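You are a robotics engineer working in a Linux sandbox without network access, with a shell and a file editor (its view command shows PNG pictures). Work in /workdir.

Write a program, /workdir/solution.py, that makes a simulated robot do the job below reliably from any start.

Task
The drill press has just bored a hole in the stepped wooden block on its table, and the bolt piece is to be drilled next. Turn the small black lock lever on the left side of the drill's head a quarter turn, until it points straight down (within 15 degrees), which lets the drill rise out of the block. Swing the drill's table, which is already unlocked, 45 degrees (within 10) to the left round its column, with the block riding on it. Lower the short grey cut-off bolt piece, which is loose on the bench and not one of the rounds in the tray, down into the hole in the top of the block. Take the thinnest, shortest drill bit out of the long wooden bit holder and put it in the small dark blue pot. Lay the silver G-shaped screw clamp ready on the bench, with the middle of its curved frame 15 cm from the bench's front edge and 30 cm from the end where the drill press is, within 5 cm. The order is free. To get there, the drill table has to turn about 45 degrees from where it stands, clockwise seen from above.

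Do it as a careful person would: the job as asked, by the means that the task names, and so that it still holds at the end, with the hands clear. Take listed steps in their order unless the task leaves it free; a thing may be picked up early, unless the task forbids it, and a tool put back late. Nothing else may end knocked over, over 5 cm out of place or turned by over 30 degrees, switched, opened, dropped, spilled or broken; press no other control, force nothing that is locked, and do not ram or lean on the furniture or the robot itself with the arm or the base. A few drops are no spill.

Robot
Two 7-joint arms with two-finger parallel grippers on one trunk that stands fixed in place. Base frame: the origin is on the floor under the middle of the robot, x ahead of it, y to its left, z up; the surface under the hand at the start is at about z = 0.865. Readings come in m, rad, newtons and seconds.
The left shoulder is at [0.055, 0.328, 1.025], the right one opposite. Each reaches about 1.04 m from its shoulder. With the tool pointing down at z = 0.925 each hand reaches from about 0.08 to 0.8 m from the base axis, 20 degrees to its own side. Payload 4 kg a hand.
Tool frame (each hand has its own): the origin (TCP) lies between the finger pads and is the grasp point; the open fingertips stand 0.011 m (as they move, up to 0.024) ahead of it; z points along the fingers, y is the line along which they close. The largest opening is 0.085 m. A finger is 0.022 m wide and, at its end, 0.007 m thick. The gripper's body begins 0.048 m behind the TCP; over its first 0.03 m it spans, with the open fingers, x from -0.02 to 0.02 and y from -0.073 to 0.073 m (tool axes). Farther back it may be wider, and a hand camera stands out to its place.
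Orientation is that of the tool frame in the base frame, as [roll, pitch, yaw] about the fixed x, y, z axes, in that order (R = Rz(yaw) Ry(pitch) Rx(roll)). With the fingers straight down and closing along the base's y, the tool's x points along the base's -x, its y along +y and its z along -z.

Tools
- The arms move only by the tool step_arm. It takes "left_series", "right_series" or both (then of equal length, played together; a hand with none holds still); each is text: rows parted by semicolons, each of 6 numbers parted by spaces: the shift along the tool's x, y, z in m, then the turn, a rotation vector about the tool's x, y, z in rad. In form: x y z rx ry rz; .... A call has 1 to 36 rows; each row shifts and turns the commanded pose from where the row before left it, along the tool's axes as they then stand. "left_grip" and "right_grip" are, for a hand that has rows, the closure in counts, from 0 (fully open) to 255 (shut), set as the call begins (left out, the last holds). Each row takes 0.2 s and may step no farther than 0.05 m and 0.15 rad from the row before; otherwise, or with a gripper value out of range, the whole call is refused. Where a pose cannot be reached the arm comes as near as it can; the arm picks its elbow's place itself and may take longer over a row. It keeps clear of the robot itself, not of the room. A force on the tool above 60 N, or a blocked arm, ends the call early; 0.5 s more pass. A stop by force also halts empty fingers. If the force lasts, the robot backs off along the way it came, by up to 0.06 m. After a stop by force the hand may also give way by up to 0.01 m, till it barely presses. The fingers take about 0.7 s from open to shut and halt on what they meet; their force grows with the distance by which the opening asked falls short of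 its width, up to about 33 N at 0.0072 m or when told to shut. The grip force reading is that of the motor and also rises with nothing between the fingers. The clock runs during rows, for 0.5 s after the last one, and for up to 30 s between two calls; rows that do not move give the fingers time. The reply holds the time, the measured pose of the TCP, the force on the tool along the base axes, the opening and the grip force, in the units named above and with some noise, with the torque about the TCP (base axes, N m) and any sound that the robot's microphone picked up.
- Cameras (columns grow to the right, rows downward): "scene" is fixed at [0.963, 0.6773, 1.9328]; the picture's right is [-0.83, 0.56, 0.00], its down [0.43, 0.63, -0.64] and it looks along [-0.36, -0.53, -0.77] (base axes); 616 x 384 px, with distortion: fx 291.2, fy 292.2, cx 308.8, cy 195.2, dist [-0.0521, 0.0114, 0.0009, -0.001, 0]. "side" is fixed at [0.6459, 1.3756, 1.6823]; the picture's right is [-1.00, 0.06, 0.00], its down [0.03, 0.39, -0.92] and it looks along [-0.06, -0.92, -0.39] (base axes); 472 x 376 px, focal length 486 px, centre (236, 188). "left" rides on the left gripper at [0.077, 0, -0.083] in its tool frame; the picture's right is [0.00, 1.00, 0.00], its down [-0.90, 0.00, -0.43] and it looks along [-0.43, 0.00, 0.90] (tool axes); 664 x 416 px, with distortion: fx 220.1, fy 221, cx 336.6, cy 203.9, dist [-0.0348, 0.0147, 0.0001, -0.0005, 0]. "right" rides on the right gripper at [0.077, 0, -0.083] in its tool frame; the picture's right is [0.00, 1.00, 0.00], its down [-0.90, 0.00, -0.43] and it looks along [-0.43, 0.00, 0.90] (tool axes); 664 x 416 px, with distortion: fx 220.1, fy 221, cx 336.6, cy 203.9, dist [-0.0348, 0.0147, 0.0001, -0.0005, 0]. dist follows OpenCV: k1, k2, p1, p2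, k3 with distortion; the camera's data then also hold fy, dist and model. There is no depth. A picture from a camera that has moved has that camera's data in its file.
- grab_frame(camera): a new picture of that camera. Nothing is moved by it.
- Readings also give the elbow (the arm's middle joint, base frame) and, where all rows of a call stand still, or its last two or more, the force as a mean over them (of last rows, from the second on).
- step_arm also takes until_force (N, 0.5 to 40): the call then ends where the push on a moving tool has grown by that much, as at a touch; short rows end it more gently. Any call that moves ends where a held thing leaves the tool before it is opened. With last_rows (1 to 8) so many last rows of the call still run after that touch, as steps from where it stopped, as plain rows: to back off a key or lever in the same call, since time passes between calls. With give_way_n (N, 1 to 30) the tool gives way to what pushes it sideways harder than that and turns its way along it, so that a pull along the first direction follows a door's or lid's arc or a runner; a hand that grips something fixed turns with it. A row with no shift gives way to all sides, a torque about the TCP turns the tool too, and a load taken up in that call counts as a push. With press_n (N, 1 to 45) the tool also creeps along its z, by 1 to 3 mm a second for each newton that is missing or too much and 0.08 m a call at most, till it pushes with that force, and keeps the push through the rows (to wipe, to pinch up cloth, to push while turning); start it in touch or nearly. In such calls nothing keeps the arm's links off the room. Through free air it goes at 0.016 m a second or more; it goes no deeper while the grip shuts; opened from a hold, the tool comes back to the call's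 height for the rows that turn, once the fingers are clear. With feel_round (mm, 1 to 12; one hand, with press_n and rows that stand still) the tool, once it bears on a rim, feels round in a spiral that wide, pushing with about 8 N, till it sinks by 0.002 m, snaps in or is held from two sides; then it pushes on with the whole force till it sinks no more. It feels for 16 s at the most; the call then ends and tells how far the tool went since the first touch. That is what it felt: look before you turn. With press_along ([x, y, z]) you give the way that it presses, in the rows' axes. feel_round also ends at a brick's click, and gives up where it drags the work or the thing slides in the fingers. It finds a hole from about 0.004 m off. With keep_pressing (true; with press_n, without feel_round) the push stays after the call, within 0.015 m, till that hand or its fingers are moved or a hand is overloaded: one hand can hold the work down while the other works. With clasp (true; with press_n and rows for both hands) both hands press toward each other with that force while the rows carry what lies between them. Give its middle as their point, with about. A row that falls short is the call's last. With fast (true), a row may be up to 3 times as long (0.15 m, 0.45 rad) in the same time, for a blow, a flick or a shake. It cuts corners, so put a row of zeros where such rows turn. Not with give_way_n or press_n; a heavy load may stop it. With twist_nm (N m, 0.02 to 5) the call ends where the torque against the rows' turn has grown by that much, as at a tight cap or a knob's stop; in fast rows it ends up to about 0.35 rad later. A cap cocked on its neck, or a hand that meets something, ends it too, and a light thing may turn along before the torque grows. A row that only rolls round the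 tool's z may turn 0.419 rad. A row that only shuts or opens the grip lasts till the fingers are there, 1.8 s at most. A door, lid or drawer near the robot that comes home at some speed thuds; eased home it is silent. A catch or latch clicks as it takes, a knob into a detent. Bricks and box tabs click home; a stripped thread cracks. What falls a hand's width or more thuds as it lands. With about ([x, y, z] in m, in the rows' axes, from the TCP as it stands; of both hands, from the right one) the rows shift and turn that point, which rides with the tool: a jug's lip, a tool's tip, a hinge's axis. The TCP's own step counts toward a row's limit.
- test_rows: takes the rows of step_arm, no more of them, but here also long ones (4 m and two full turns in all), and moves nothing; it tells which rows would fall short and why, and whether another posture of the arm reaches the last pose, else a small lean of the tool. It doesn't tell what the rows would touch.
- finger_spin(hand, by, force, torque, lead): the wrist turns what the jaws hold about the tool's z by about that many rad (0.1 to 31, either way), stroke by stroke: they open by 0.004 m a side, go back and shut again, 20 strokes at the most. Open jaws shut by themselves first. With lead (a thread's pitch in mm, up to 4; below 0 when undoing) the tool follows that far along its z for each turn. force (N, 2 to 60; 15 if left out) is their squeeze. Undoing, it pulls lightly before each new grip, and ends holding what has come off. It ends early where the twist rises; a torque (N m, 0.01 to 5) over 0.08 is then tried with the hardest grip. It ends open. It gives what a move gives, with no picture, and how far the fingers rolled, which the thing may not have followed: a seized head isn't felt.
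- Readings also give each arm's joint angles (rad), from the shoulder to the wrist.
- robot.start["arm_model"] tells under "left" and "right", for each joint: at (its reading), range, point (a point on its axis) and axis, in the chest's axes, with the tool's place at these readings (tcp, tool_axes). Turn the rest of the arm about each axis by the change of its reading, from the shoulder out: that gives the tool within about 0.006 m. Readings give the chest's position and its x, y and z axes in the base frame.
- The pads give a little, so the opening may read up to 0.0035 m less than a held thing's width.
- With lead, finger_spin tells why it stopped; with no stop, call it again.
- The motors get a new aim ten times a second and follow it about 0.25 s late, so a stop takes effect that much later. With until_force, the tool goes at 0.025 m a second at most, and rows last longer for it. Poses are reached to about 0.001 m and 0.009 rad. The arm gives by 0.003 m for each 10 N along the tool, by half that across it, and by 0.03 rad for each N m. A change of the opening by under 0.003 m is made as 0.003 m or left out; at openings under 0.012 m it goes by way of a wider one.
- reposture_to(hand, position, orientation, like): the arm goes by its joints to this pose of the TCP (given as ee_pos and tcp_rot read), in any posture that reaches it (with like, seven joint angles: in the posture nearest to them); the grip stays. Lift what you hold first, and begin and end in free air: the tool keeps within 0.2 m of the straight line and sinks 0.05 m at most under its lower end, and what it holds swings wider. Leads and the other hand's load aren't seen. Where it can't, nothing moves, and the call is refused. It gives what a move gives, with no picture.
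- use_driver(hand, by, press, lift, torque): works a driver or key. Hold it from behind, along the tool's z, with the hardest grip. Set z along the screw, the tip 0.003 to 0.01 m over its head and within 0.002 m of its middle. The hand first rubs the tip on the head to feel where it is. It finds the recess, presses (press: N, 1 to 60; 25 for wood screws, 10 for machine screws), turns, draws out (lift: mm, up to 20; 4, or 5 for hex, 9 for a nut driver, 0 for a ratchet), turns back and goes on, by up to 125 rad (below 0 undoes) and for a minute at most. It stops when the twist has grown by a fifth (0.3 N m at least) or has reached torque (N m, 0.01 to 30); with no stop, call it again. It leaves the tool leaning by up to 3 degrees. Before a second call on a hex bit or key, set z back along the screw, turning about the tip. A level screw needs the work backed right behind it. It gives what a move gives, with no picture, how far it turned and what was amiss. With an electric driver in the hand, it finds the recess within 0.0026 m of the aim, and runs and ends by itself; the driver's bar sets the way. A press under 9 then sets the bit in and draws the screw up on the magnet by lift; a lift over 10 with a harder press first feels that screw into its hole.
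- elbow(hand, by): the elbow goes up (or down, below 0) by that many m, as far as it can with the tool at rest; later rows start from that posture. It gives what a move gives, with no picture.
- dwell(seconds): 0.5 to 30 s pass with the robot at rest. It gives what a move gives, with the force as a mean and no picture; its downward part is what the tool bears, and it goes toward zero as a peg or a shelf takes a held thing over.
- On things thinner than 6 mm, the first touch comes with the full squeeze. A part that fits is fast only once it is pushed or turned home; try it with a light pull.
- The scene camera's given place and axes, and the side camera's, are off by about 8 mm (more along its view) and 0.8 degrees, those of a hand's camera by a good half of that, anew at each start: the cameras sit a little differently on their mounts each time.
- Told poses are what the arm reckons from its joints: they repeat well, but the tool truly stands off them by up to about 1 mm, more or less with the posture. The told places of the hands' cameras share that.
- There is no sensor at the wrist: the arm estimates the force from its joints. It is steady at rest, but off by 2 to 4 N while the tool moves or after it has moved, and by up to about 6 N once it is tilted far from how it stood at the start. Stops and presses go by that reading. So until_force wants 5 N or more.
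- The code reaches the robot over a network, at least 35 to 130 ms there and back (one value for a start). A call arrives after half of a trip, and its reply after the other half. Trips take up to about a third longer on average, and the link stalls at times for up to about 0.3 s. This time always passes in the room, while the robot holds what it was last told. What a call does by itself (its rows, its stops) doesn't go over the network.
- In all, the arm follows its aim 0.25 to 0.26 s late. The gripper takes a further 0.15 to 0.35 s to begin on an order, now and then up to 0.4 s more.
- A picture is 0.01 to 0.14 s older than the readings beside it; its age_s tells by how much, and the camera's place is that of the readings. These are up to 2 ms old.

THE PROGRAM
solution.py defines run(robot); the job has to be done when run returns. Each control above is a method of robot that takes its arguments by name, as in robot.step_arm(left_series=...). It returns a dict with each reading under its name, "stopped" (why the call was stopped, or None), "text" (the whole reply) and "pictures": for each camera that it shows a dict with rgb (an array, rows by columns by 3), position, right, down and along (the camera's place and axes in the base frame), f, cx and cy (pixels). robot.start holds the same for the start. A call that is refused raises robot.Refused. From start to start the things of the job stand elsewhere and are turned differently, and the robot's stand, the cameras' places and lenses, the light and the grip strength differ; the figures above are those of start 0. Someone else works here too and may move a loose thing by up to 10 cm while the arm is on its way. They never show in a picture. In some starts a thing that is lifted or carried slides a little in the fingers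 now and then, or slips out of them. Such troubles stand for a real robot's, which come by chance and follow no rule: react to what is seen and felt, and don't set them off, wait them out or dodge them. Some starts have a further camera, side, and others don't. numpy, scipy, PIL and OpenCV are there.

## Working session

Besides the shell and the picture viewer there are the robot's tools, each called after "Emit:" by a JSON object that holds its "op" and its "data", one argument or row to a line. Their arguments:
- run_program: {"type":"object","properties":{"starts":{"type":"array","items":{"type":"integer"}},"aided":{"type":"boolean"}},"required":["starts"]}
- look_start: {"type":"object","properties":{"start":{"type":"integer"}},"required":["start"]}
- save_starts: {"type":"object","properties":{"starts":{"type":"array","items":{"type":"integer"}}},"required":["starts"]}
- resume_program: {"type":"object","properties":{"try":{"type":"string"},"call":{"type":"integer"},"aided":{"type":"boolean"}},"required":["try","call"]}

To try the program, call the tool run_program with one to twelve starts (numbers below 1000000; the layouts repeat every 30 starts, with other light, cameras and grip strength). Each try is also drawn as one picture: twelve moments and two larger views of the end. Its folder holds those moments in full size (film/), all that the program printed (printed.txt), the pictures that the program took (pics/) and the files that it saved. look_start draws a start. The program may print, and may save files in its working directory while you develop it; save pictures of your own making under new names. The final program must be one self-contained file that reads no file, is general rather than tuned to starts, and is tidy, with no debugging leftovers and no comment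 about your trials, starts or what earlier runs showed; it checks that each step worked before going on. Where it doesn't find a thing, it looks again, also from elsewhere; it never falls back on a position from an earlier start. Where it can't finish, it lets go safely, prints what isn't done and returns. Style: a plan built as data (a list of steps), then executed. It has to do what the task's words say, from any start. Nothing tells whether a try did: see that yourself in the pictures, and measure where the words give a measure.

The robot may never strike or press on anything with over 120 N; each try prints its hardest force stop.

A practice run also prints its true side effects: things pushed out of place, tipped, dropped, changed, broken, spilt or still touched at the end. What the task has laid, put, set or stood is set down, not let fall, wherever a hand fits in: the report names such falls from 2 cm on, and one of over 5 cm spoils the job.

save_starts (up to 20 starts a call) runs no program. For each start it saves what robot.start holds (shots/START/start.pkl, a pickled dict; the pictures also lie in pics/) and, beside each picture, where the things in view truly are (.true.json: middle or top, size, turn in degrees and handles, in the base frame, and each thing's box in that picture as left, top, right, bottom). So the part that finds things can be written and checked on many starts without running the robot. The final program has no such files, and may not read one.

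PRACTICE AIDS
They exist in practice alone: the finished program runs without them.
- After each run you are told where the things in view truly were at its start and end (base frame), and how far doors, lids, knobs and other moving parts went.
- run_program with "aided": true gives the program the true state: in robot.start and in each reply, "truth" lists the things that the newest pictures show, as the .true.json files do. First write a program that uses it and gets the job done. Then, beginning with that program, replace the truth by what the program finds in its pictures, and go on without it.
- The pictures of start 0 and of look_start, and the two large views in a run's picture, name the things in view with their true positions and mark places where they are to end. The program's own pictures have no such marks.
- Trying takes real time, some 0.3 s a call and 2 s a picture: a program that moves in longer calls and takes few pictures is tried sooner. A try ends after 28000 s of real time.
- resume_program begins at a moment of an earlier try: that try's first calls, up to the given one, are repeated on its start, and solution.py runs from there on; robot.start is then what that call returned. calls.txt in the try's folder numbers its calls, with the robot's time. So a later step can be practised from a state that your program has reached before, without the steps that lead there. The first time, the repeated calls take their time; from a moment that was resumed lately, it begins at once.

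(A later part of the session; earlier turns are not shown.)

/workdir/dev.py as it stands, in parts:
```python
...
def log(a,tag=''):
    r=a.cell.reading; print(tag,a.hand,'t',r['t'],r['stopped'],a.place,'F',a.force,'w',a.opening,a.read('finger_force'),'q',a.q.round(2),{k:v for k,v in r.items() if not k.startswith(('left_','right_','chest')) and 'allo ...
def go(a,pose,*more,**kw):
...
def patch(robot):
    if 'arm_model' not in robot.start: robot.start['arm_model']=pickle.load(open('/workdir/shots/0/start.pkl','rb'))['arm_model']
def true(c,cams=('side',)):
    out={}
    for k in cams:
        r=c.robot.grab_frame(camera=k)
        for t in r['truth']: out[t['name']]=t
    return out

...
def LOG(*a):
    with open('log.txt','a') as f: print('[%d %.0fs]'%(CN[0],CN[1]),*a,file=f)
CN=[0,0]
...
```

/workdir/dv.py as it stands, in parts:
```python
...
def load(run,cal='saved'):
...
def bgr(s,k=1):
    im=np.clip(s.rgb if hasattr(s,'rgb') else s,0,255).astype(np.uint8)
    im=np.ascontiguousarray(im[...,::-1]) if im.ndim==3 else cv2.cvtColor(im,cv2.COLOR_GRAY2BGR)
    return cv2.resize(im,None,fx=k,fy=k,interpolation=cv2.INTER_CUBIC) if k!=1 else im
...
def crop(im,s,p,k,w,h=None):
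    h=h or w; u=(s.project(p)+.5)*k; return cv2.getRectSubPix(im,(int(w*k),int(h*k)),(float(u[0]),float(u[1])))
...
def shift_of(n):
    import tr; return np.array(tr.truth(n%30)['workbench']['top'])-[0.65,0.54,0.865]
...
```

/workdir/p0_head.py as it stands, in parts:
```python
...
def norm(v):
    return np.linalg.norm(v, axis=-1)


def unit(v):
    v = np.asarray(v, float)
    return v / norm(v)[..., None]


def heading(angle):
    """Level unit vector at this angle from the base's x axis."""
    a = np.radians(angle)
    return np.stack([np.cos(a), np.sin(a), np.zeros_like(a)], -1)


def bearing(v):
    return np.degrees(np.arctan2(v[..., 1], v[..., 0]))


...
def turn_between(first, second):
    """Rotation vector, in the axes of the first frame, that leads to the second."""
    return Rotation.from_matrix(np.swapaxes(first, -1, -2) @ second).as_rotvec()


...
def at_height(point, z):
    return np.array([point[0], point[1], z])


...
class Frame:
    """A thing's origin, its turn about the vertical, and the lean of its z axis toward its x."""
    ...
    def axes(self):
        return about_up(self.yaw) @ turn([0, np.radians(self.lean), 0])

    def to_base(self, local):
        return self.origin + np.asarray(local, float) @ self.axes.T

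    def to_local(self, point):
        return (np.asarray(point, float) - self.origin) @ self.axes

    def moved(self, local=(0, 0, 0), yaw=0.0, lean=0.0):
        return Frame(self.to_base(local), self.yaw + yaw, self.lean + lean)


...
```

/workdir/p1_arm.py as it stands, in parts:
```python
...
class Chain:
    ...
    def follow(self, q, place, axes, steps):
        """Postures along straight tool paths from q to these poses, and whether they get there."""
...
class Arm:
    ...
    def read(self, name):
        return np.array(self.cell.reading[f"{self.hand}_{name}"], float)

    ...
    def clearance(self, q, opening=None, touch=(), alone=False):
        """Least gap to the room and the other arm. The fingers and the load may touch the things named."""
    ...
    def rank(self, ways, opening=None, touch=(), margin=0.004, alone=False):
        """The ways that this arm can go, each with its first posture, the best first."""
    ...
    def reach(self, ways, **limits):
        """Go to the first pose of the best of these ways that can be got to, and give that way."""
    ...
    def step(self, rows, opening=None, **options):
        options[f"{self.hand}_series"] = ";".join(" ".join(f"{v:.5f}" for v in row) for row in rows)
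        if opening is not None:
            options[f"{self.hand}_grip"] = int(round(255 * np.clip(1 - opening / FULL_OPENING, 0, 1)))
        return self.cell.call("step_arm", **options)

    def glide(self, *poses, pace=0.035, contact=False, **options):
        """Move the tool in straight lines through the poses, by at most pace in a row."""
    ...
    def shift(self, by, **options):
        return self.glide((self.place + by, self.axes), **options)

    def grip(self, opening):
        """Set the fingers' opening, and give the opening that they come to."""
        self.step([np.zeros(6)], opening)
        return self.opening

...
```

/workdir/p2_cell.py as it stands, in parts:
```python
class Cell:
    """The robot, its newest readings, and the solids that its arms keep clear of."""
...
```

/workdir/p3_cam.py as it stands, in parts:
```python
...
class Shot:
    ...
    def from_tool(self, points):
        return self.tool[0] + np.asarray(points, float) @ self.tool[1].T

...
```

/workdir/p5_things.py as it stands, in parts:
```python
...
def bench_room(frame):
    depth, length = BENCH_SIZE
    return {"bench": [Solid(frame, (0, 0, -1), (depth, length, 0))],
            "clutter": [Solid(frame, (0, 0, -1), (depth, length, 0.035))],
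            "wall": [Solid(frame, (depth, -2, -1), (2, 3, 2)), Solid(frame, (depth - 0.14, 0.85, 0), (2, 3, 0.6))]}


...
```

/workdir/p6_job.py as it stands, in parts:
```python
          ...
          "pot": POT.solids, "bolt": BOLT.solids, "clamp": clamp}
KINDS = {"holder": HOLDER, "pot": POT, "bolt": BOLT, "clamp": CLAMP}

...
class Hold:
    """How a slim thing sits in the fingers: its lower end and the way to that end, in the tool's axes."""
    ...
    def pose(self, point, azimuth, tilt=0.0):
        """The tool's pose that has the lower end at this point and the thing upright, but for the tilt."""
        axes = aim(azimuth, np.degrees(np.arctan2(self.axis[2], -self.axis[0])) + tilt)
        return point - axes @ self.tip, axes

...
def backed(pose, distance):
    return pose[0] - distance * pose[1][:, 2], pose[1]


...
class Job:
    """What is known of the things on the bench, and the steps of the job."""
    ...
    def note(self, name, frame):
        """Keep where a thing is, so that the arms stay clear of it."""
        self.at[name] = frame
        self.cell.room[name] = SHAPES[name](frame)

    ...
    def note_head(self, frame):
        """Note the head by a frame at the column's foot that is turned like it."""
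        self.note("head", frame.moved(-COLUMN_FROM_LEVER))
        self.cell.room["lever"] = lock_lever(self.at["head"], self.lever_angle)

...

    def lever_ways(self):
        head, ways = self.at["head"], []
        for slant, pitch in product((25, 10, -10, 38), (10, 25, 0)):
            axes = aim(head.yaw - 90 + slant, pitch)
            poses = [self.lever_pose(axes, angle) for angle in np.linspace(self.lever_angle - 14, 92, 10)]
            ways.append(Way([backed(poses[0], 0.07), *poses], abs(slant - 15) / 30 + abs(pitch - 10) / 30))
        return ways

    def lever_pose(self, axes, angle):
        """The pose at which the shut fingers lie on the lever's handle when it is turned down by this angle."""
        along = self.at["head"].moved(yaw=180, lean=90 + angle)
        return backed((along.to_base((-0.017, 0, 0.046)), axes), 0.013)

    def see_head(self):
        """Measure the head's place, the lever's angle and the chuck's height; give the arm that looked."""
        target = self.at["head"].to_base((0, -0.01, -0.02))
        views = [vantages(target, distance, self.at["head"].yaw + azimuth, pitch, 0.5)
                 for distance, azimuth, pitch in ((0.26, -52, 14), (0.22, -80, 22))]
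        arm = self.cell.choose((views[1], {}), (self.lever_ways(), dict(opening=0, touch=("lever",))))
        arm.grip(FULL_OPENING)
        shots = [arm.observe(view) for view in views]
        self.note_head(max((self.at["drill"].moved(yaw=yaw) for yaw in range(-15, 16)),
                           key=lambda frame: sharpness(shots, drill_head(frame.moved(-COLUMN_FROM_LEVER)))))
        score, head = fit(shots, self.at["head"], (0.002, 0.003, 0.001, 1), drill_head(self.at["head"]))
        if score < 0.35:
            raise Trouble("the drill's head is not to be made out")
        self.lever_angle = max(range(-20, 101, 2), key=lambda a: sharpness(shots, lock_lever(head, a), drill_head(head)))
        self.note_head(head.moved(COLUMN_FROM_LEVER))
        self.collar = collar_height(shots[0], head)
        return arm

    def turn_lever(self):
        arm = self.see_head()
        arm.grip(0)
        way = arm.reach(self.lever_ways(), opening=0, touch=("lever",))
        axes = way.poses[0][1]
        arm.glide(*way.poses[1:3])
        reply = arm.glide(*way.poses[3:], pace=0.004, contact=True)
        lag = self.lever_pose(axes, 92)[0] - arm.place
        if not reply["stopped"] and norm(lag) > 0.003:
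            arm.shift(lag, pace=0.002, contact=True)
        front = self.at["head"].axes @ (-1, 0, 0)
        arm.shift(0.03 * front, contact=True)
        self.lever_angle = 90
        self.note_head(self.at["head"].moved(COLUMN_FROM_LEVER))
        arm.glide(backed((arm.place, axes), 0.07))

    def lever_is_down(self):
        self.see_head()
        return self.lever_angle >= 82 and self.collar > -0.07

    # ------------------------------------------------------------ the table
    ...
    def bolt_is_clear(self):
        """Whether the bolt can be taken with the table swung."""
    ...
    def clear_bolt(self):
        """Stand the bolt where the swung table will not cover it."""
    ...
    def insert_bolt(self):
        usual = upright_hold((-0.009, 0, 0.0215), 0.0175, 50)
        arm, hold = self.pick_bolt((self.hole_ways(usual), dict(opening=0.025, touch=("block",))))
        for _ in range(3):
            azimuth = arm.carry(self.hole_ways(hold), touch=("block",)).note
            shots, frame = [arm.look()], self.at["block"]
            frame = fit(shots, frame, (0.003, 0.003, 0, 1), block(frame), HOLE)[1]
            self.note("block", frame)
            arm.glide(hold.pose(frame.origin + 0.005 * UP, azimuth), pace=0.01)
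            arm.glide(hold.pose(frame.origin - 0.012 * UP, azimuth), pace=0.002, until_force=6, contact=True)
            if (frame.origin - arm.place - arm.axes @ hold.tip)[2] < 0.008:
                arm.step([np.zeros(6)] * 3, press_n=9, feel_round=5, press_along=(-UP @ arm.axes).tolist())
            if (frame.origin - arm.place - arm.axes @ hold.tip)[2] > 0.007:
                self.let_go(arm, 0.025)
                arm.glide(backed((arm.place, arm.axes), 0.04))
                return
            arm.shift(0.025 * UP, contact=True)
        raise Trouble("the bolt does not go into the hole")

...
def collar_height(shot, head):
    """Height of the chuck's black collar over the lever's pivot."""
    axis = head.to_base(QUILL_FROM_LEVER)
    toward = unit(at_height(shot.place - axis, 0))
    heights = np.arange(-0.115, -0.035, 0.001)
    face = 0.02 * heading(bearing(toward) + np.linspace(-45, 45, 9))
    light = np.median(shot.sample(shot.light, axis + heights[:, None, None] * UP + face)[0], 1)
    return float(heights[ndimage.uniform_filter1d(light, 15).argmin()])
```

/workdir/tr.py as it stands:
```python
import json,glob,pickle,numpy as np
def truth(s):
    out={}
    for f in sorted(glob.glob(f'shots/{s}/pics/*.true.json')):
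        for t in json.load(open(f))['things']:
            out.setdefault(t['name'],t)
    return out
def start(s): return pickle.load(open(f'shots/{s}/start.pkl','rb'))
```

Emit:
{"op": "resume_program", "data": {
  "try": "010_start0",
  "call": 37,
  "aided": true
}}

```text
start 0: the program ran to its end; ended at 120 s after 31 calls; force stops 0; side effects: none; picture: runs/012_start0/film.png
truly, at the start (base frame, m): quill lock lever middle [0.61, -0.253, 1.272], turned to 90.0 degrees (shut 0.0, open 90.0); drill table middle [0.676, -0.297, 0.978], turned to 0.0 degrees (shut 0.0, open 60.0); cut-off bolt piece middle [0.656, -0.183, 0.878], turned -9.0 degrees; holding block bore top [0.652, -0.311, 1.009], turned -90.0 degrees; 3 mm drill bit middle [0.91, 0.436, 0.903], turned 30.0 degrees; dip pot middle [0.851, 0.048, 0.89], turned 48.0 degrees; rusty screw clamp middle [0.547, 0.077, 0.877], turned -91.0 degrees; workbench top [0.65, 0.54, 0.865], turned -90.0 degrees; chuck sleeve middle [0.652, -0.311, 1.155], turned to 0.0 degrees (shut -290.0, open 700.0); 9.5 mm drill bit middle [0.652, -0.311, 1.089], turned -90.0 degrees; chuck collar middle [0.652, -0.311, 1.179], turned to -0.0 degrees (shut 0.0, open 360.0); vice screw middle [0.57, 0.369, 0.908], turned to -0.0 degrees (shut -4200.0, open 3540.0); quill middle [0.652, -0.311, 1.256], slid to -0.0 (shut -0.036, open 0.014); split holding block middle [0.652, -0.305, 1.01], turned -90.0 degrees; vice jaw middle [0.57, 0.46, 0.897], slid to -0.0 (shut -0.035, open 0.03); drill vice middle [0.57, 0.447, 0.893], turned -90.0 degrees
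truly, at the end (base frame, m): quill lock lever middle [0.635, -0.251, 1.247], turned to -0.0 degrees (shut 0.0, open 90.0); drill table middle [0.676, -0.297, 0.978], turned to 0.0 degrees (shut 0.0, open 60.0); holding block bore top [0.652, -0.311, 1.009], turned -90.0 degrees; dip pot middle [0.851, 0.048, 0.89], turned 48.0 degrees; rusty screw clamp middle [0.547, 0.077, 0.877], turned -91.0 degrees; workbench top [0.65, 0.54, 0.865], turned -90.0 degrees; chuck collar middle [0.652, -0.311, 1.215], turned to -0.0 degrees (shut 0.0, open 360.0); chuck sleeve middle [0.652, -0.311, 1.191], turned to 0.0 degrees (shut -290.0, open 700.0); start button middle [0.589, -0.297, 1.289], slid to -0.0 (shut 0.0, open 0.004); quill middle [0.652, -0.311, 1.292], slid to -0.036 (shut -0.036, open 0.014); 9.5 mm drill bit middle [0.652, -0.311, 1.125], turned -90.0 degrees; speed dial middle [0.582, -0.317, 1.319], turned to -0.0 degrees (shut 0.0, open 220.0); feed handle middle [0.692, -0.393, 1.298], turned to -121.3 degrees (shut -122.0, open 48.0); split holding block middle [0.652, -0.305, 1.01], turned -90.0 degrees; belt guard lid middle [0.786, -0.299, 1.409], turned to -0.0 degrees (shut 0.0, open 105.0); table collar middle [0.781, -0.3, 0.96], slid to -0.013 (shut 0.0, open 0.13)
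truly, parts that move: quill lock lever turns from 0 (shut) to 90 (open) degrees: 90 at the start, -0 to 90 on the way, -0 at the end; drill table turns from 0 (shut) to 60 (open) degrees: 0 at the start, 0 to 0 on the way, 0 at the end; chuck sleeve turns from -290 (shut) to 700 (open) degrees: 0 at the start, 0 to 0 on the way, 0 at the end; chuck collar turns from 0 (shut) to 360 (open) degrees: -0 at the start, -0 to -0 on the way, -0 at the end; vice screw turns from -4200 (shut) to 3540 (open) degrees: -0 at the start, -0 to -0 on the way, -0 at the end; quill slides from -36 (shut) to 14 (open) mm: -0 at the start, -36 to -0 on the way, -36 at the end; vice jaw slides from -35 (shut) to 30 (open) mm: -0 at the start, -0 to -0 on the way, -0 at the end; clamp pad slides from -34 (shut) to 58 (open) mm: 0 at the start, 0 to 0 on the way, 0 at the end
0.0147
10 [-0.0003 -0.0001  0.004 ] [-0.004  0.002 -0.033] [-0.  0.  6.] [-0.2  0.8  0.3] 0.015 83.6 None
20 [-0.0011 -0.0001  0.004 ] [-0.005  0.002 -0.03 ] [-1. -1.  7.] [-0.1  0.8  0.3] 0.015 73.7 None
30 [-0.0016 -0.0001  0.0042] [-0.004  0.002 -0.03 ] [-2.  2.  6.] [-0.4  0.8 -0.1] 0.0157 64.0 None
40 [-0.0021 -0.0002  0.0042] [-0.008  0.001 -0.026] [-5.  0.  6.] [-0.4  0.7  0.8] 0.0157 54.0 None
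50 [-0.0028 -0.0003  0.0038] [-0.009 -0.    -0.03 ] [-6. -2.  5.] [-0.5  0.9  0.9] 0.0157 44.2 None
60 [-0.0035 -0.0004  0.0039] [-0.007  0.001 -0.035] [-6. -2.  6.] [-0.4  0.8  0.8] 0.0157 34.7 None
70 [-0.0037 -0.0006  0.0033] [-0.007  0.001 -0.028] [-5.  0.  5.] [-0.5  0.7  0.5] 0.0157 24.6 None
80 [-0.0047 -0.0006  0.003 ] [-0.009  0.003 -0.037] [-7.  2.  5.] [0.  0.8 0.2] 0.0161 15.3 None
90 [-0.0053 -0.0007  0.002 ] [-0.006  0.002 -0.037] [-8.  3.  4.] [-0.5  0.6  0.5] 0.0161 5.5 None
100 [-0.0087 -0.0012  0.0018] [-0.019  0.002 -0.042] [-11.   5.   2.] [-0.2  1.2  0. ] 0.0175 -0.0 None
```

```bash
cd /workdir && cat mont.py; cat > t11.py <<'E'
from dv import *
S=load('010'); print([s.tag for s in S][10:])
T={int(s.tag.split()[0]):s for s in S}
ims=[]
for n in (98,104,112,125,152,155,159,167,174):
    s=T[n]; im=bgr(s,3)
    p=s.from_tool((0,0,0.025))
    if n==125: p=np.array([0.682,-0.213,1.033])
    if n==174: p=np.array([0.851,0.048,0.9])
    c=crop(im,s,p,3,140,120); cv2.putText(c,str(n),(5,20),0,0.7,(0,255,0),2); ims.append(c)
cv2.imwrite('v/a.png',np.vstack([np.hstack(ims[i:i+3]) for i in (0,3,6)]))
E
python3 t11.py
```

```text
import sys,cv2,numpy as np
def mont(files,cols,out,scale=1.0,labels=None):
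    ims=[cv2.imread(f) if isinstance(f,str) else f for f in files]
    ims=[cv2.resize(i,None,fx=scale,fy=scale,interpolation=cv2.INTER_CUBIC if scale>1 else cv2.INTER_AREA) if scale!=1 else i.copy() for i in ims]
    h=max(i.shape[0] for i in ims); w=max(i.shape[1] for i in ims)
    rows=(len(ims)+cols-1)//cols
    M=np.zeros((rows*h,cols*w,3),np.uint8)
    for k,i in enumerate(ims):
        lab=labels[k] if labels else (files[k][-32:] if isinstance(files[k],str) else '')
        cv2.putText(i,str(lab),(3,12),cv2.FONT_HERSHEY_SIMPLEX,0.4,(0,255,255),1)
        M[k//cols*h:k//cols*h+i.shape[0],k%cols*w:k%cols*w+i.shape[1]]=i
    cv2.imwrite(out,M)
if __name__=='__main__':
    mont(sys.argv[4:],int(sys.argv[2]),sys.argv[1],float(sys.argv[3]))
['37 turn_lever/see_head', '47 lever_is_down/see_head', '50 lever_is_down/see_head', '55 measure_table/see_table', '58 measure_table/see_table', '64 clear/clear_bolt/pick_bolt/close_in', '67 clear/clear_bolt/pick_bolt', '88 swing_table/push_table/see_table', '91 swing_table/push_table/see_table', '95 insert_bolt/pick_bolt/close_in', '98 insert_bolt/pick_bolt', '104 insert_bolt', '112 insert_bolt', '122 bolt_is_in/see_table', '125 bolt_is_in/see_table', '133 move_bit/seek/views_of', '136 move_bit/seek/views_of', '139 move_bit/see_holder', '144 move_bit/see_holder', '149 move_bit', '152 move_bit', '155 move_bit', '159 move_bit', '163 move_bit/close_in', '167 move_bit', '174 move_bit/views_of', '177 move_bit/views_of', '181 move_clamp/close_in', '186 move_clamp', '196 move_clamp/seek/views_of', '199 move_clamp/seek/views_of']
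```

View /workdir/v/a.png

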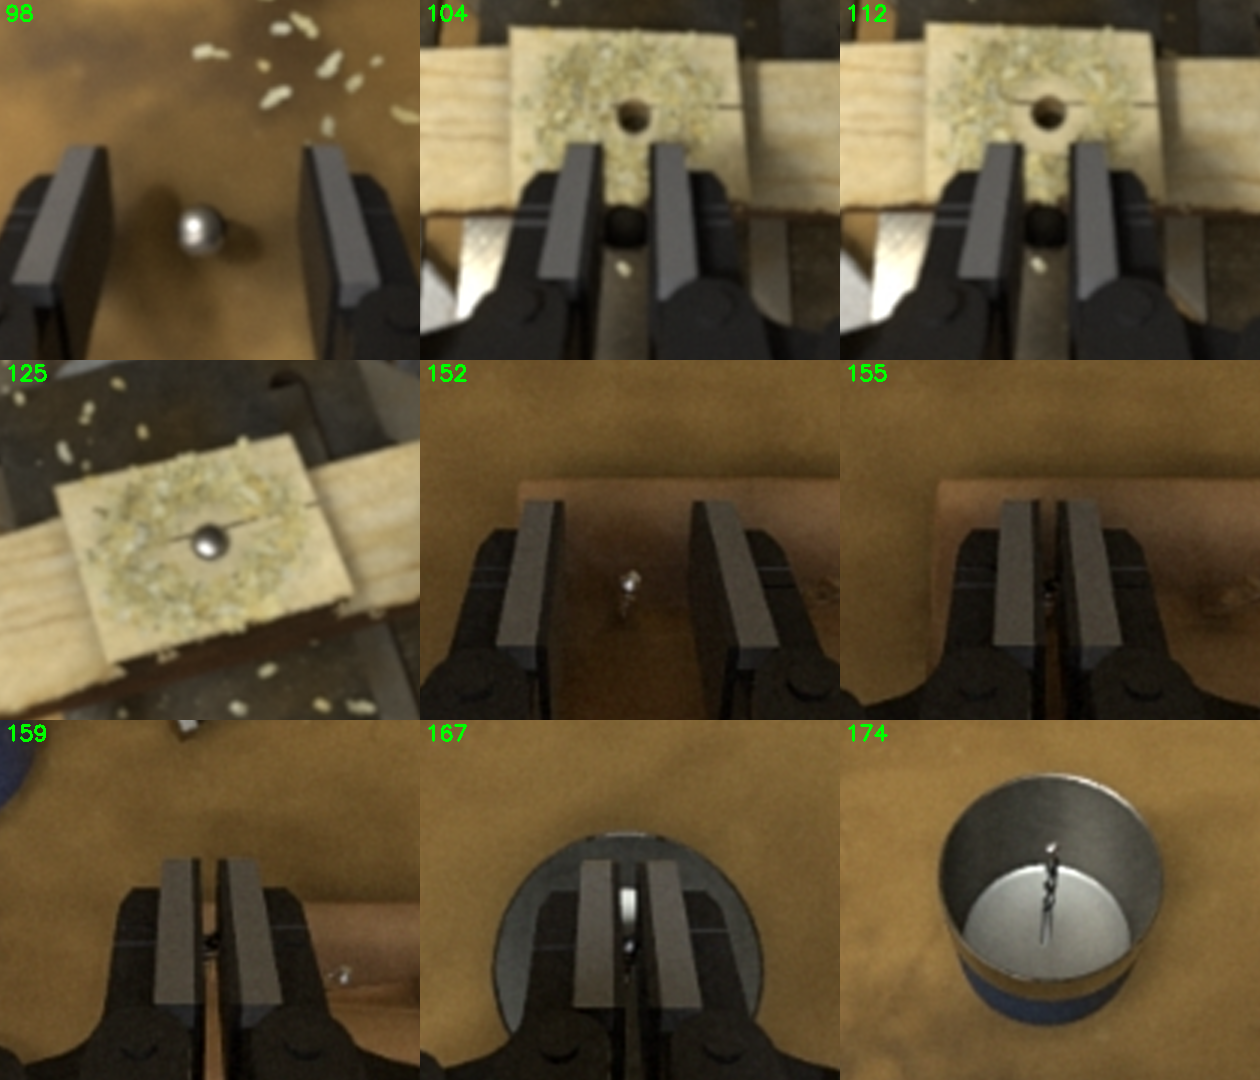

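```bash
cd /workdir && python3 -c "
import tr
t=tr.truth(0)
for n in ('cut-off bolt piece','holding block bore','split holding block','3 mm drill bit','dip pot','rusty screw clamp','quill lock lever'): print(t.get(n))
print(list(t))
"; cat > solution.py <<'E'
import sys,os; sys.path.insert(0,'/workdir')
from dev import *
def run(robot):
    patch(robot)
    j=Job(robot); a=j.cell.arms['right']; R=a.axes
    c=np.array([0.6775,-0.2107,1.0734])
    for dx in (-1.6,-.8,0,.8,1.6):
        row=[]
        for dy in (-1.6,-.8,0,.8,1.6):
            p=c+np.array([dx,dy,0])/1000
            a.glide((p+0.003*UP,R),pace=0.01,contact=True); a.glide((p+0.003*UP,R),pace=0.01,contact=True)
            a.glide((p-0.004*UP,R),pace=0.001,until_force=5,contact=True)
            row.append('(%4.1f %4.1f %4.1f)'%tuple((a.place-c)*1000))
            a.shift((c[2]+0.003-a.place[2])*UP,contact=True)
        t=true(j.cell,('right',)); print(*row,t['holding block bore']['top'],t['cut-off bolt piece']['centre'],t['cut-off bolt piece']['tilt'])
E
```

```text
{'name': 'cut-off bolt piece', 'centre': [0.656, -0.183, 0.878], 'size': [0.01, 0.01, 0.027], 'yaw': -9.0, 'tilt': 0, 'foot_top_z': [0.865, 0.892], 'box': [83, 282, 101, 295]}
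{'name': 'holding block bore', 'top': [0.652, -0.311, 1.009], 'size': [0.01, 0.01], 'yaw': -90.0}
{'name': 'split holding block', 'centre': [0.652, -0.305, 1.01], 'size': [0.172, 0.052, 0.047], 'yaw': -90.0, 'tilt': 0, 'foot_top_z': [0.987, 1.034], 'box': [-20, 340, -1, 365]}
{'name': '3 mm drill bit', 'centre': [0.91, 0.436, 0.903], 'size': [0.003, 0.003, 0.061], 'yaw': 30.0, 'tilt': 180, 'foot_top_z': [0.873, 0.934], 'box': [379, 369, 383, 386]}
{'name': 'dip pot', 'centre': [0.851, 0.048, 0.89], 'size': [0.052, 0.052, 0.05], 'yaw': 48.0, 'tilt': 0, 'foot_top_z': [0.865, 0.915], 'box': [221, 348, 234, 367]}
{'name': 'rusty screw clamp', 'centre': [0.547, 0.077, 0.877], 'size': [0.16, 0.099, 0.025], 'yaw': -91.0, 'tilt': 0, 'foot_top_z': [0.864, 0.89], 'box': [147, 221, 245, 269]}
{'name': 'quill lock lever', 'centre': [0.61, -0.253, 1.272], 'handles': [[0.589, -0.252, 1.272]], 'moves': 'turns', 'axis': [-0.08, 1.0, 0.0], 'pivot': [0.635, -0.262, 1.272], 'now': 90.0, 'shut_open': [0.0, 90.0]}
['quill lock lever', 'drill table', 'cut-off bolt piece', 'holding block bore', '3 mm drill bit', 'dip pot', 'rusty screw clamp', 'workbench', 'chuck sleeve', '9.5 mm drill bit', 'chuck collar', 'vice screw', 'quill', 'split holding block', 'vice jaw', 'drill vice']
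```

Emit:
{"op": "resume_program", "data": {
  "try": "010_start0",
  "call": 105,
  "aided": true
}}

```text
start 0: the program ran to its end; ended at 340 s after 105 calls; force stops 0; side effects: bolt piece is still touched; picture: runs/013_start0/film.png
truly, at the start (base frame, m): quill lock lever middle [0.61, -0.253, 1.272], turned to 90.0 degrees (shut 0.0, open 90.0); drill table middle [0.676, -0.297, 0.978], turned to 0.0 degrees (shut 0.0, open 60.0); cut-off bolt piece middle [0.656, -0.183, 0.878], turned -9.0 degrees; holding block bore top [0.652, -0.311, 1.009], turned -90.0 degrees; 3 mm drill bit middle [0.91, 0.436, 0.903], turned 30.0 degrees; dip pot middle [0.851, 0.048, 0.89], turned 48.0 degrees; rusty screw clamp middle [0.547, 0.077, 0.877], turned -91.0 degrees; workbench top [0.65, 0.54, 0.865], turned -90.0 degrees; chuck sleeve middle [0.652, -0.311, 1.155], turned to 0.0 degrees (shut -290.0, open 700.0); 9.5 mm drill bit middle [0.652, -0.311, 1.089], turned -90.0 degrees; chuck collar middle [0.652, -0.311, 1.179], turned to -0.0 degrees (shut 0.0, open 360.0); vice screw middle [0.57, 0.369, 0.908], turned to -0.0 degrees (shut -4200.0, open 3540.0); quill middle [0.652, -0.311, 1.256], slid to -0.0 (shut -0.036, open 0.014); split holding block middle [0.652, -0.305, 1.01], turned -90.0 degrees; vice jaw middle [0.57, 0.46, 0.897], slid to -0.0 (shut -0.035, open 0.03); drill vice middle [0.57, 0.447, 0.893], turned -90.0 degrees
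truly, at the end (base frame, m): quill lock lever middle [0.621, -0.252, 1.251], turned to 33.9 degrees (shut 0.0, open 90.0); drill table middle [0.708, -0.223, 0.978], turned to 45.0 degrees (shut 0.0, open 60.0); cut-off bolt piece middle [0.685, -0.214, 1.051], turned -24.0 degrees; holding block bore top [0.682, -0.216, 1.009], turned -135.0 degrees; dip pot middle [0.851, 0.048, 0.89], turned 48.0 degrees; rusty screw clamp middle [0.547, 0.077, 0.877], turned -91.0 degrees; workbench top [0.65, 0.54, 0.865], turned -90.0 degrees; split holding block middle [0.686, -0.213, 1.01], turned -135.0 degrees; 9.5 mm drill bit middle [0.652, -0.311, 1.125], turned -90.0 degrees; chuck sleeve middle [0.652, -0.311, 1.191], turned to 0.0 degrees (shut -290.0, open 700.0); chuck collar middle [0.652, -0.311, 1.215], turned to -0.0 degrees (shut 0.0, open 360.0); table collar middle [0.781, -0.3, 0.96], slid to -0.013 (shut 0.0, open 0.13); table lock lever middle [0.806, -0.37, 0.962], turned to 0.5 degrees (shut 0.0, open 90.0); quill middle [0.652, -0.311, 1.292], slid to -0.036 (shut -0.036, open 0.014); start button middle [0.589, -0.297, 1.289], slid to -0.0 (shut 0.0, open 0.004); stop button middle [0.592, -0.335, 1.289], slid to -0.0 (shut 0.0, open 0.004)
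truly, parts that move: quill lock lever turns from 0 (shut) to 90 (open) degrees: 90 at the start, 33.9 to 90 on the way, 33.9 at the end; drill table turns from 0 (shut) to 60 (open) degrees: 0 at the start, 0 to 45 on the way, 45 at the end; chuck sleeve turns from -290 (shut) to 700 (open) degrees: 0 at the start, 0 to 0 on the way, 0 at the end; chuck collar turns from 0 (shut) to 360 (open) degrees: -0 at the start, -0 to -0 on the way, -0 at the end; vice screw turns from -4200 (shut) to 3540 (open) degrees: -0 at the start, -0 to -0 on the way, -0 at the end; quill slides from -36 (shut) to 14 (open) mm: -0 at the start, -36 to -0 on the way, -36 at the end; vice jaw slides from -35 (shut) to 30 (open) mm: -0 at the start, -0 to -0 on the way, -0 at the end; start button slides from 0 (shut) to 4 (open) mm: -0 at the start, -0 to -0 on the way, -0 at the end
(-1.9 -1.6  0.4) (-1.7 -0.5  0.0) (-2.4 -0.4  0.1) (-2.0  1.4  0.4) (-2.1  1.7  0.1) [0.681, -0.216, 1.009] [0.681, -0.214, 1.05] 1
(-1.3 -1.4  0.4) (-0.9 -0.5  0.3) (-1.1  0.6  0.4) (-1.1  1.5  0.3) (-0.4  2.4  0.2) [0.682, -0.216, 1.009] [0.682, -0.214, 1.05] 1
(-0.2 -1.9  0.3) (-0.4 -1.2  0.4) (-0.6  0.4  0.3) (-0.3  0.6  0.2) (-0.3  1.1  0.3) [0.682, -0.216, 1.009] [0.683, -0.215, 1.05] 1
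( 0.7 -1.6  0.1) ( 0.6 -1.0  0.2) ( 0.2  0.1  0.3) ( 0.7  0.6  0.1) ( 1.5  1.4  0.0) [0.682, -0.216, 1.009] [0.684, -0.215, 1.047] 1
( 1.7 -2.0  0.2) ( 1.5 -0.8  0.0) ( 2.1 -0.3  0.0) ( 1.1  0.4  0.0) ( 1.9  1.7  0.1) [0.682, -0.216, 1.009] [0.685, -0.214, 1.051] 1
```

```bash
cd /workdir && cat > solution.py <<'E'
import sys,os; sys.path.insert(0,'/workdir')
from dev import *
def run(robot):
    patch(robot)
    j=Job(robot); a=j.cell.arms['right']; R=a.axes; az=bearing(R[:,2]); u=heading(az); v=heading(az+90)
    tip=(np.array([0.682,-0.216,1.0335])-np.array([0.6763,-0.2107,1.0734]))@R
    hold=Hold(tip,-UP@R)
    def T():
        t=true(j.cell,('right',)); return np.array(t['holding block bore']['top']),t['cut-off bolt piece']
    def tipnow(m): d=a.place+a.axes@tip-m; return (np.array([d@u,d@v,d[2]])*1000).round(1)
    for mode,(eu,ev) in product(('f2','t25','t-20'),((0,0),(1,1),(-1,-1.5),(0,2),(1.5,-.5))):
        b,_=T(); m=at_height(b,1.0335); aimp=m+(eu*u+ev*v)/1000; t0=j.cell.reading['t']; tr=[]
        if mode[0]=='f':
            a.glide(hold.pose(aimp+0.004*UP,az),pace=0.01,contact=True)
            a.glide(hold.pose(aimp-0.012*UP,az),pace=0.002,until_force=5,contact=True); tr.append(tipnow(m))
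            r=a.step([np.zeros(6)]*3,press_n=8,feel_round=int(mode[1:]),press_along=(-UP@a.axes).tolist())
        else:
            th=float(mode[1:]); w=u*np.sign(th); s=abs(np.sin(np.radians(th)))*BOLT_RADIUS
            a.glide(hold.pose(aimp-0.003*w+(s+0.003)*UP,az,th),pace=0.02,contact=True)
            a.glide(hold.pose(aimp-0.003*w-0.006*UP,az,th),pace=0.003,contact=True); tr+=[tipnow(m),a.force.round(0)]
            cp,ca=hold.pose(aimp-0.003*w-0.006*UP,az,th); rows=[]
            for pt,tt in [(aimp+k*0.001*w-0.006*UP,th) for k in (-2,-1,0,1,2)]+[(aimp+0.002*w-0.007*UP,th*k) for k in (.8,.6,.4,.3,.2,.1,0)]+[(aimp+k*0.001*w-0.009*UP,0) for k in (1,0)]:
                p,A=hold.pose(pt,az,tt); rows.append(np.r_[(p-cp)@ca,turn_between(ca,A)]); cp,ca=p,A
            a.step(rows[:5]); tr+=[tipnow(m),a.force.round(0)]
            r=a.step(rows[5:])
        b2,bo=T(); print(mode,eu,ev,*tr,'END',tipnow(m),a.force.round(0),'blk',((b2-b)*1000)[:2].round(),'tilt',bo['tilt'],'%.0fs'%(j.cell.reading['t']-t0))
        for _ in range(2): a.shift((1.083-a.place[2])*UP,contact=True,pace=0.005)
E
```

```text
(no output)
```

Emit:
{"op": "resume_program", "data": {
  "try": "010_start0",
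  "call": 105,
  "aided": true
}}

```text
start 0: the program ran to its end; ended at 387 s after 114 calls; force stops 0; side effects: bolt piece is still touched; picture: runs/014_start0/film.png
truly, at the start (base frame, m): quill lock lever middle [0.61, -0.253, 1.272], turned to 90.0 degrees (shut 0.0, open 90.0); drill table middle [0.676, -0.297, 0.978], turned to 0.0 degrees (shut 0.0, open 60.0); cut-off bolt piece middle [0.656, -0.183, 0.878], turned -9.0 degrees; holding block bore top [0.652, -0.311, 1.009], turned -90.0 degrees; 3 mm drill bit middle [0.91, 0.436, 0.903], turned 30.0 degrees; dip pot middle [0.851, 0.048, 0.89], turned 48.0 degrees; rusty screw clamp middle [0.547, 0.077, 0.877], turned -91.0 degrees; workbench top [0.65, 0.54, 0.865], turned -90.0 degrees; chuck sleeve middle [0.652, -0.311, 1.155], turned to 0.0 degrees (shut -290.0, open 700.0); 9.5 mm drill bit middle [0.652, -0.311, 1.089], turned -90.0 degrees; chuck collar middle [0.652, -0.311, 1.179], turned to -0.0 degrees (shut 0.0, open 360.0); vice screw middle [0.57, 0.369, 0.908], turned to -0.0 degrees (shut -4200.0, open 3540.0); quill middle [0.652, -0.311, 1.256], slid to -0.0 (shut -0.036, open 0.014); split holding block middle [0.652, -0.305, 1.01], turned -90.0 degrees; vice jaw middle [0.57, 0.46, 0.897], slid to -0.0 (shut -0.035, open 0.03); drill vice middle [0.57, 0.447, 0.893], turned -90.0 degrees
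truly, at the end (base frame, m): quill lock lever middle [0.621, -0.252, 1.251], turned to 33.9 degrees (shut 0.0, open 90.0); drill table middle [0.712, -0.221, 0.978], turned to 47.3 degrees (shut 0.0, open 60.0); cut-off bolt piece middle [0.665, -0.194, 1.06], turned -31.0 degrees; holding block bore top [0.662, -0.191, 1.009], turned -142.0 degrees; 3 mm drill bit middle [0.91, 0.436, 0.903], turned 30.0 degrees; dip pot middle [0.851, 0.048, 0.89], turned 48.0 degrees; rusty screw clamp middle [0.547, 0.077, 0.877], turned -91.0 degrees; workbench top [0.65, 0.54, 0.865], turned -90.0 degrees; split holding block middle [0.667, -0.188, 1.01], turned -142.0 degrees; 9.5 mm drill bit middle [0.652, -0.311, 1.125], turned -90.0 degrees; chuck sleeve middle [0.652, -0.311, 1.191], turned to 0.0 degrees (shut -290.0, open 700.0); chuck collar middle [0.652, -0.311, 1.215], turned to -0.0 degrees (shut 0.0, open 360.0); table collar middle [0.781, -0.3, 0.96], slid to -0.013 (shut 0.0, open 0.13); table lock lever middle [0.803, -0.371, 0.962], turned to 0.7 degrees (shut 0.0, open 90.0); stock tray middle [0.71, -0.03, 0.873], turned -90.0 degrees; brass round middle [0.713, -0.022, 0.874], turned 70.0 degrees
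truly, parts that move: quill lock lever turns from 0 (shut) to 90 (open) degrees: 90 at the start, 33.9 to 90 on the way, 33.9 at the end; drill table turns from 0 (shut) to 60 (open) degrees: 0 at the start, 0 to 47.3 on the way, 47.3 at the end; chuck sleeve turns from -290 (shut) to 700 (open) degrees: 0 at the start, 0 to 0 on the way, 0 at the end; chuck collar turns from 0 (shut) to 360 (open) degrees: -0 at the start, -0 to -0 on the way, -0 at the end; vice screw turns from -4200 (shut) to 3540 (open) degrees: -0 at the start, -0 to -0 on the way, -0 at the end; quill slides from -36 (shut) to 14 (open) mm: -0 at the start, -0 to -0 on the way, -0 at the end; vice jaw slides from -35 (shut) to 30 (open) mm: -0 at the start, -0 to -0 on the way, -0 at the end; third chuck jaw slides from -2 (shut) to 4 (open) mm: 0 at the start, 0 to 0 on the way, 0 at the end
f2 0 0 [-0.4  0.3  0.3] END [  0.3  -2.4 -14.2] [ 0. -1. -1.] blk [-2. -2.] tilt 1 8s
f2 1 1 [1.2 1.1 0.2] END [ -0.9   2.8 -14.3] [-0. -1. -2.] blk [1. 3.] tilt 1 9s
f2 -1 -1.5 [-0.8 -2.3 -0. ] END [  0.8  -0.1 -13.6] [ 0. -1.  0.] blk [0. 0.] tilt 2 17s
f2 0 2 [-0.1  2.  -0.6] END [ 1.2  4.8 -8.3] [ 0.  2. -2.] blk [3. 3.] tilt 1 17s
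f2 1.5 -0.5 [ 1.5 -0.2 -1.1] END [  1.3   1.  -13.9] [-1. -1.  0.] blk [1. 1.] tilt 0 8s
t25 0 0 [-3.   0.6 -1.2] [0. 1. 5.] [ 0.5  0.7 -3. ] [-1.  4.  3.] END [ 3.3  0.1 -1.6] [ 2. -1.  8.] blk [ 1. -1.] tilt 5 7s
t25 1 1 [-0.   0.4 -3.6] [ 1. -1.  3.] [ 3.3  1.  -3.5] [-3.  1.  3.] END [ 4.2  0.2 -2.9] [ 2. -3.  6.] blk [0. 0.] tilt 13 7s
t25 -1 -1.5 [-4.1 -1.4 -1.1] [1. 1. 6.] [ 0.1  0.  -3.1] [2. 1. 4.] END [ 1.2 -1.6 -3.2] [ 3. -1.  5.] blk [-4.  1.] tilt 14 7s
t25 0 2 [-2.7  2.  -1.9] [-0.  1.  3.] [ 2.   2.2 -4.5] [-0.  1. -0.] END [ 1.5  1.8 -3.5] [ 2. -2.  5.] blk [-1.  3.] tilt 15 7s
t25 1.5 -0.5 [-1.5 -0.3 -2.9] [2. 2. 4.] [ 3.5 -0.2 -4.8] [-2.  2.  2.] END [ 3.7 -1.  -3.9] [ 2. -2.  6.] blk [-2.  0.] tilt 16 7s
t-20 0 0 [ 3.2 -0.1 -0. ] [-1.  1.  7.] [ 1.6 -0.4 -0.1] [ 2. -2.  5.] END [-1.5  0.5 -2.2] [-4.  1.  7.] blk [-2.  2.] tilt 17 7s
t-20 1 1 [ 4.7  0.3 -0.1] [-1.  0.  7.] [ 1.9 -0.  -0.3] [ 2. -2.  6.] END [ 2.   0.1 -4.1] [0. 1. 6.] blk [-3.  3.] tilt 18 7s
t-20 -1 -1.5 [ 1.9 -1.  -0.2] [-1.  0.  7.] [-0.  -1.6 -0.4] [ 2. -2.  7.] END [-3.2 -1.6 -1.6] [-4.  1.  9.] blk [-1.  1.] tilt 18 7s
t-20 0 2 [ 2.6  2.1 -0.6] [-1.  0.  8.] [ 0.7  2.2 -0.7] [ 3. -2.  7.] END [-1.2  2.8 -2. ] [-4.  2.  8.] blk [0. 2.] tilt 17 7s
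t-20 1.5 -0.5 [ 4.7 -0.7 -0.6] [-2. -0.  7.] [ 2.2 -0.7 -0.5] [ 2. -2.  6.] END [ 2.2  0.4 -4.1] [1. 0. 5.] blk [-2.  2.] tilt 18 7s
```

```bash
cd /workdir && python3 - <<'E'
import re
s=open('p6_job.py').read()
a=s.index('    def lever_ways(self):'); b=s.index('    def see_head(self):')
s=s[:a]+'''    def lever_pose(self, angle, fingers, side):
        """The pose, with the fingers along this line, that holds the lever's handle at this angle below level."""
        along = self.at["head"].moved(yaw=180, lean=90 + angle)
        closing = side * unit(np.cross(along.axes[:, 2], fingers))
        return backed((along.to_base((0, 0, 0.046)), np.stack([np.cross(closing, fingers), closing, fingers], 1)), 0.012)

    def lever_ways(self):
        ways = []
        for slant, pitch, side in product((0, 12, 24, 36), (0, 12, -12), (1, -1)):
            grasp = aim(self.at["head"].yaw - 90 + slant, pitch)[:, 2], side
            poses = [self.lever_pose(angle, *grasp) for angle in np.linspace(self.lever_angle, 95, 5)]
            ways.append(Way([backed(poses[0], 0.06), *poses, backed(poses[-1], 0.05)], (slant + abs(pitch)) / 25, grasp))
        return ways

'''+s[b:]
a=s.index('    def turn_lever(self):'); b=s.index('    def lever_is_down(self):')
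s=s[:a]+'''    def turn_lever(self):
        arm = self.see_head()
        arm.grip(0.036)
        way = arm.reach(self.lever_ways(), **LEVER_LIMITS)
        arm.glide(way.poses[1], pace=0.015)
        lag = np.zeros(3)
        for _ in range(4 * (0.009 < arm.grip(0) < 0.02)):
            x, _, z = self.at["head"].to_local(arm.place + 0.012 * arm.axes[:, 2])
            self.lever_angle = np.degrees(np.arctan2(-z, -x))
            if self.lever_angle > 85:
                break
            poses = [self.lever_pose(angle, *way.note) for angle in np.linspace(self.lever_angle, 95, 8)[1:]]
            stopped = arm.glide(*poses, pace=0.012, contact=True)["stopped"]
            lag = np.zeros(3) if stopped else lag + poses[-1][0] - arm.place
        arm.shift(-lag, contact=True)
        arm.grip(0.036)
        self.note_head(self.at["head"].moved(COLUMN_FROM_LEVER))
        arm.glide(backed((arm.place, arm.axes), 0.06), contact=True)

'''+s[b:]
s=s.replace('''(self.lever_ways(), dict(opening=0, touch=("lever",))))''','''(self.lever_ways(), LEVER_LIMITS))''')
s=s.replace('''KINDS = {"holder"''','''LEVER_LIMITS = dict(opening=0.036, touch=("lever",), margin=-0.003)
KINDS = {"holder"''')
s=s.replace("heights = np.arange(-0.115, -0.035, 0.001)","heights = np.arange(-0.115, -0.045, 0.001)")
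s=s.replace("press_n=9, feel_round=5,","press_n=8, feel_round=2,")
open('p6_job.py','w').write(s)
E
cat > t12.py <<'E'
from dv import *
import tr
class R: 
    class Refused(Exception): pass
seen=set()
for n in range(30):
    d=tuple(shift_of(n)[:2].round(3))
    if d in seen: continue
    seen.add(d); r=R(); r.start=tr.start(n); j=Job(r); dd=np.r_[d,0]
    j.cell.room.update(bench_room(Frame(np.array([0.2,-0.38,.865])+dd)))
    D=Frame(np.array([0.781,-0.3,.865])+dd); j.note('drill',D); j.note('table',D); j.note_head(D.moved(yaw=5))
    out=[]
    for h,a in j.cell.arms.items():
        w=a.rank(j.lever_ways(),alone=True,**LEVER_LIMITS)
        out.append('%s %s'%(h,'-' if not w else 'cost %.1f slant %.0f pitch %.0f side %d gap %.3f'%(w[0].cost,bearing(w[0].note[0])+85,-np.degrees(np.arcsin(w[0].note[0][2])),w[0].note[1],a.clearance(a.chain.follow(w[0].posture[None],w[0].poses[1][0],w[0].poses[1][1],4)[0],0.036,('lever',),True).min())))
    print(n,[float(x) for x in d],*out,sep=' | ')
E
python3 t12.py
```

```text
0 | [0.0, 0.0] | left cost 2.4 slant 0 pitch -0 side 1 gap 0.011 | right cost 3.1 slant 12 pitch -0 side 1 gap 0.011
1 | [0.05, -0.1] | left cost 2.4 slant 0 pitch -0 side 1 gap 0.011 | right cost 2.9 slant 0 pitch -0 side 1 gap 0.011
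2 | [0.0, 0.05] | left cost 2.4 slant 0 pitch -0 side 1 gap 0.011 | right cost 3.6 slant 12 pitch -12 side 1 gap 0.012
3 | [0.0, -0.05] | left cost 2.4 slant 0 pitch -0 side 1 gap 0.011 | right cost 3.0 slant 0 pitch -0 side 1 gap 0.011
4 | [0.0, -0.15] | left cost 2.4 slant 0 pitch -0 side 1 gap 0.011 | right cost 2.6 slant 0 pitch -0 side 1 gap 0.011
10 | [0.0, 0.15] | left cost 2.5 slant 0 pitch -0 side 1 gap 0.011 | right cost 4.2 slant 24 pitch -0 side 1 gap 0.011
16 | [0.0, 0.1] | left cost 2.4 slant 0 pitch -0 side 1 gap 0.011 | right cost 3.8 slant 24 pitch -0 side 1 gap 0.011
17 | [0.05, -0.2] | left cost 3.5 slant 12 pitch -12 side -1 gap 0.012 | right cost 2.5 slant 0 pitch -0 side 1 gap 0.011
18 | [0.1, -0.05] | left cost 2.9 slant 12 pitch -0 side 1 gap 0.011 | right cost 3.0 slant 12 pitch -0 side 1 gap 0.011
19 | [0.05, 0.1] | left cost 2.4 slant 0 pitch -0 side 1 gap 0.011 | right cost 3.7 slant 24 pitch -0 side 1 gap 0.011
22 | [0.05, 0.0] | left cost 2.4 slant 0 pitch -0 side 1 gap 0.011 | right cost 3.2 slant 12 pitch -0 side 1 gap 0.011
```

```bash
cd /workdir && sed -i 's/touch=("lever",), margin=-0.003)/touch=("lever",))/' p6_job.py && cat >> dev.py <<'E'

WATCH={'cut-off bolt piece':'bolt','dip pot':'pot','rusty screw clamp':'clamp','3 mm drill bit':'bit','holding block bore':'block'}
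LAST={}; TRACK=[False]; HELD={}
def watch(c,r):
    for t in r.get('truth',()):
        n=WATCH.get(t['name'])
        if not n: continue
        p=np.array(t.get('centre',t.get('top'))); held=None
        for a in c.arms.values():
            if a.read('finger_force')>8 and norm(a.place-p)<(0.09 if n=='clamp' else 0.05) and n not in('block','pot'): held=a
        if held: LOG('  HELD',n,(((p-held.place)@held.axes)*1000).round(0),'tilt',t.get('tilt'),'yaw',t.get('yaw'),'w %.4f'%held.opening)
        elif n in LAST and norm(p-LAST[n])>0.006: LOG('  MOVED',n,LAST[n],'->',p,'tilt',t.get('tilt'),'yaw',t.get('yaw'))
        LAST[n]=p
_call3=Cell.call
def call3(self,control,**a):
    r=_call3(self,control,**a); watch(self,r)
    if TRACK[0] and control in('step_arm','reposture_to'):
        h='left' if 'left_series' in a or a.get('hand')=='left' else 'right'; arm=self.arms[h]
        if arm.read('finger_force')>8 and (arm.opening>0.001 or len(arm.load)):
            CN[0]+=1; watch(self,self.robot.grab_frame(camera=h))
    return r
Cell.call=call3
E
sed -i "s/k not in('t','stopped','text','pictures','truth','arm_model')}$/k not in('t','stopped','text','pictures','truth','arm_model','stops so far')}/" dev.py
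cat > solution.py <<'E'
import sys,os; sys.path.insert(0,'/workdir')
from dev import *
def run(robot):
    TRACK[0]=True
    j=Job(robot)
    def clear():
        if not j.bolt_is_clear(): j.clear_bolt()
    for f in (j.find_bench,j.survey,j.turn_lever,j.lever_is_down,j.measure_table,clear,j.swing_table,j.table_is_swung,j.insert_bolt,j.move_bit,j.move_clamp,j.clamp_is_laid,j.clear_hands):
        LOG('=====',f.__name__)
        try:
            r=f()
            if r is not None and not r: print(f.__name__,r)
        except Trouble as e: print(f.__name__,'TROUBLE',e); LOG('TROUBLE',e)
        except Exception: print(traceback.format_exc()[-300:])
E
```

```text
(no output)
```

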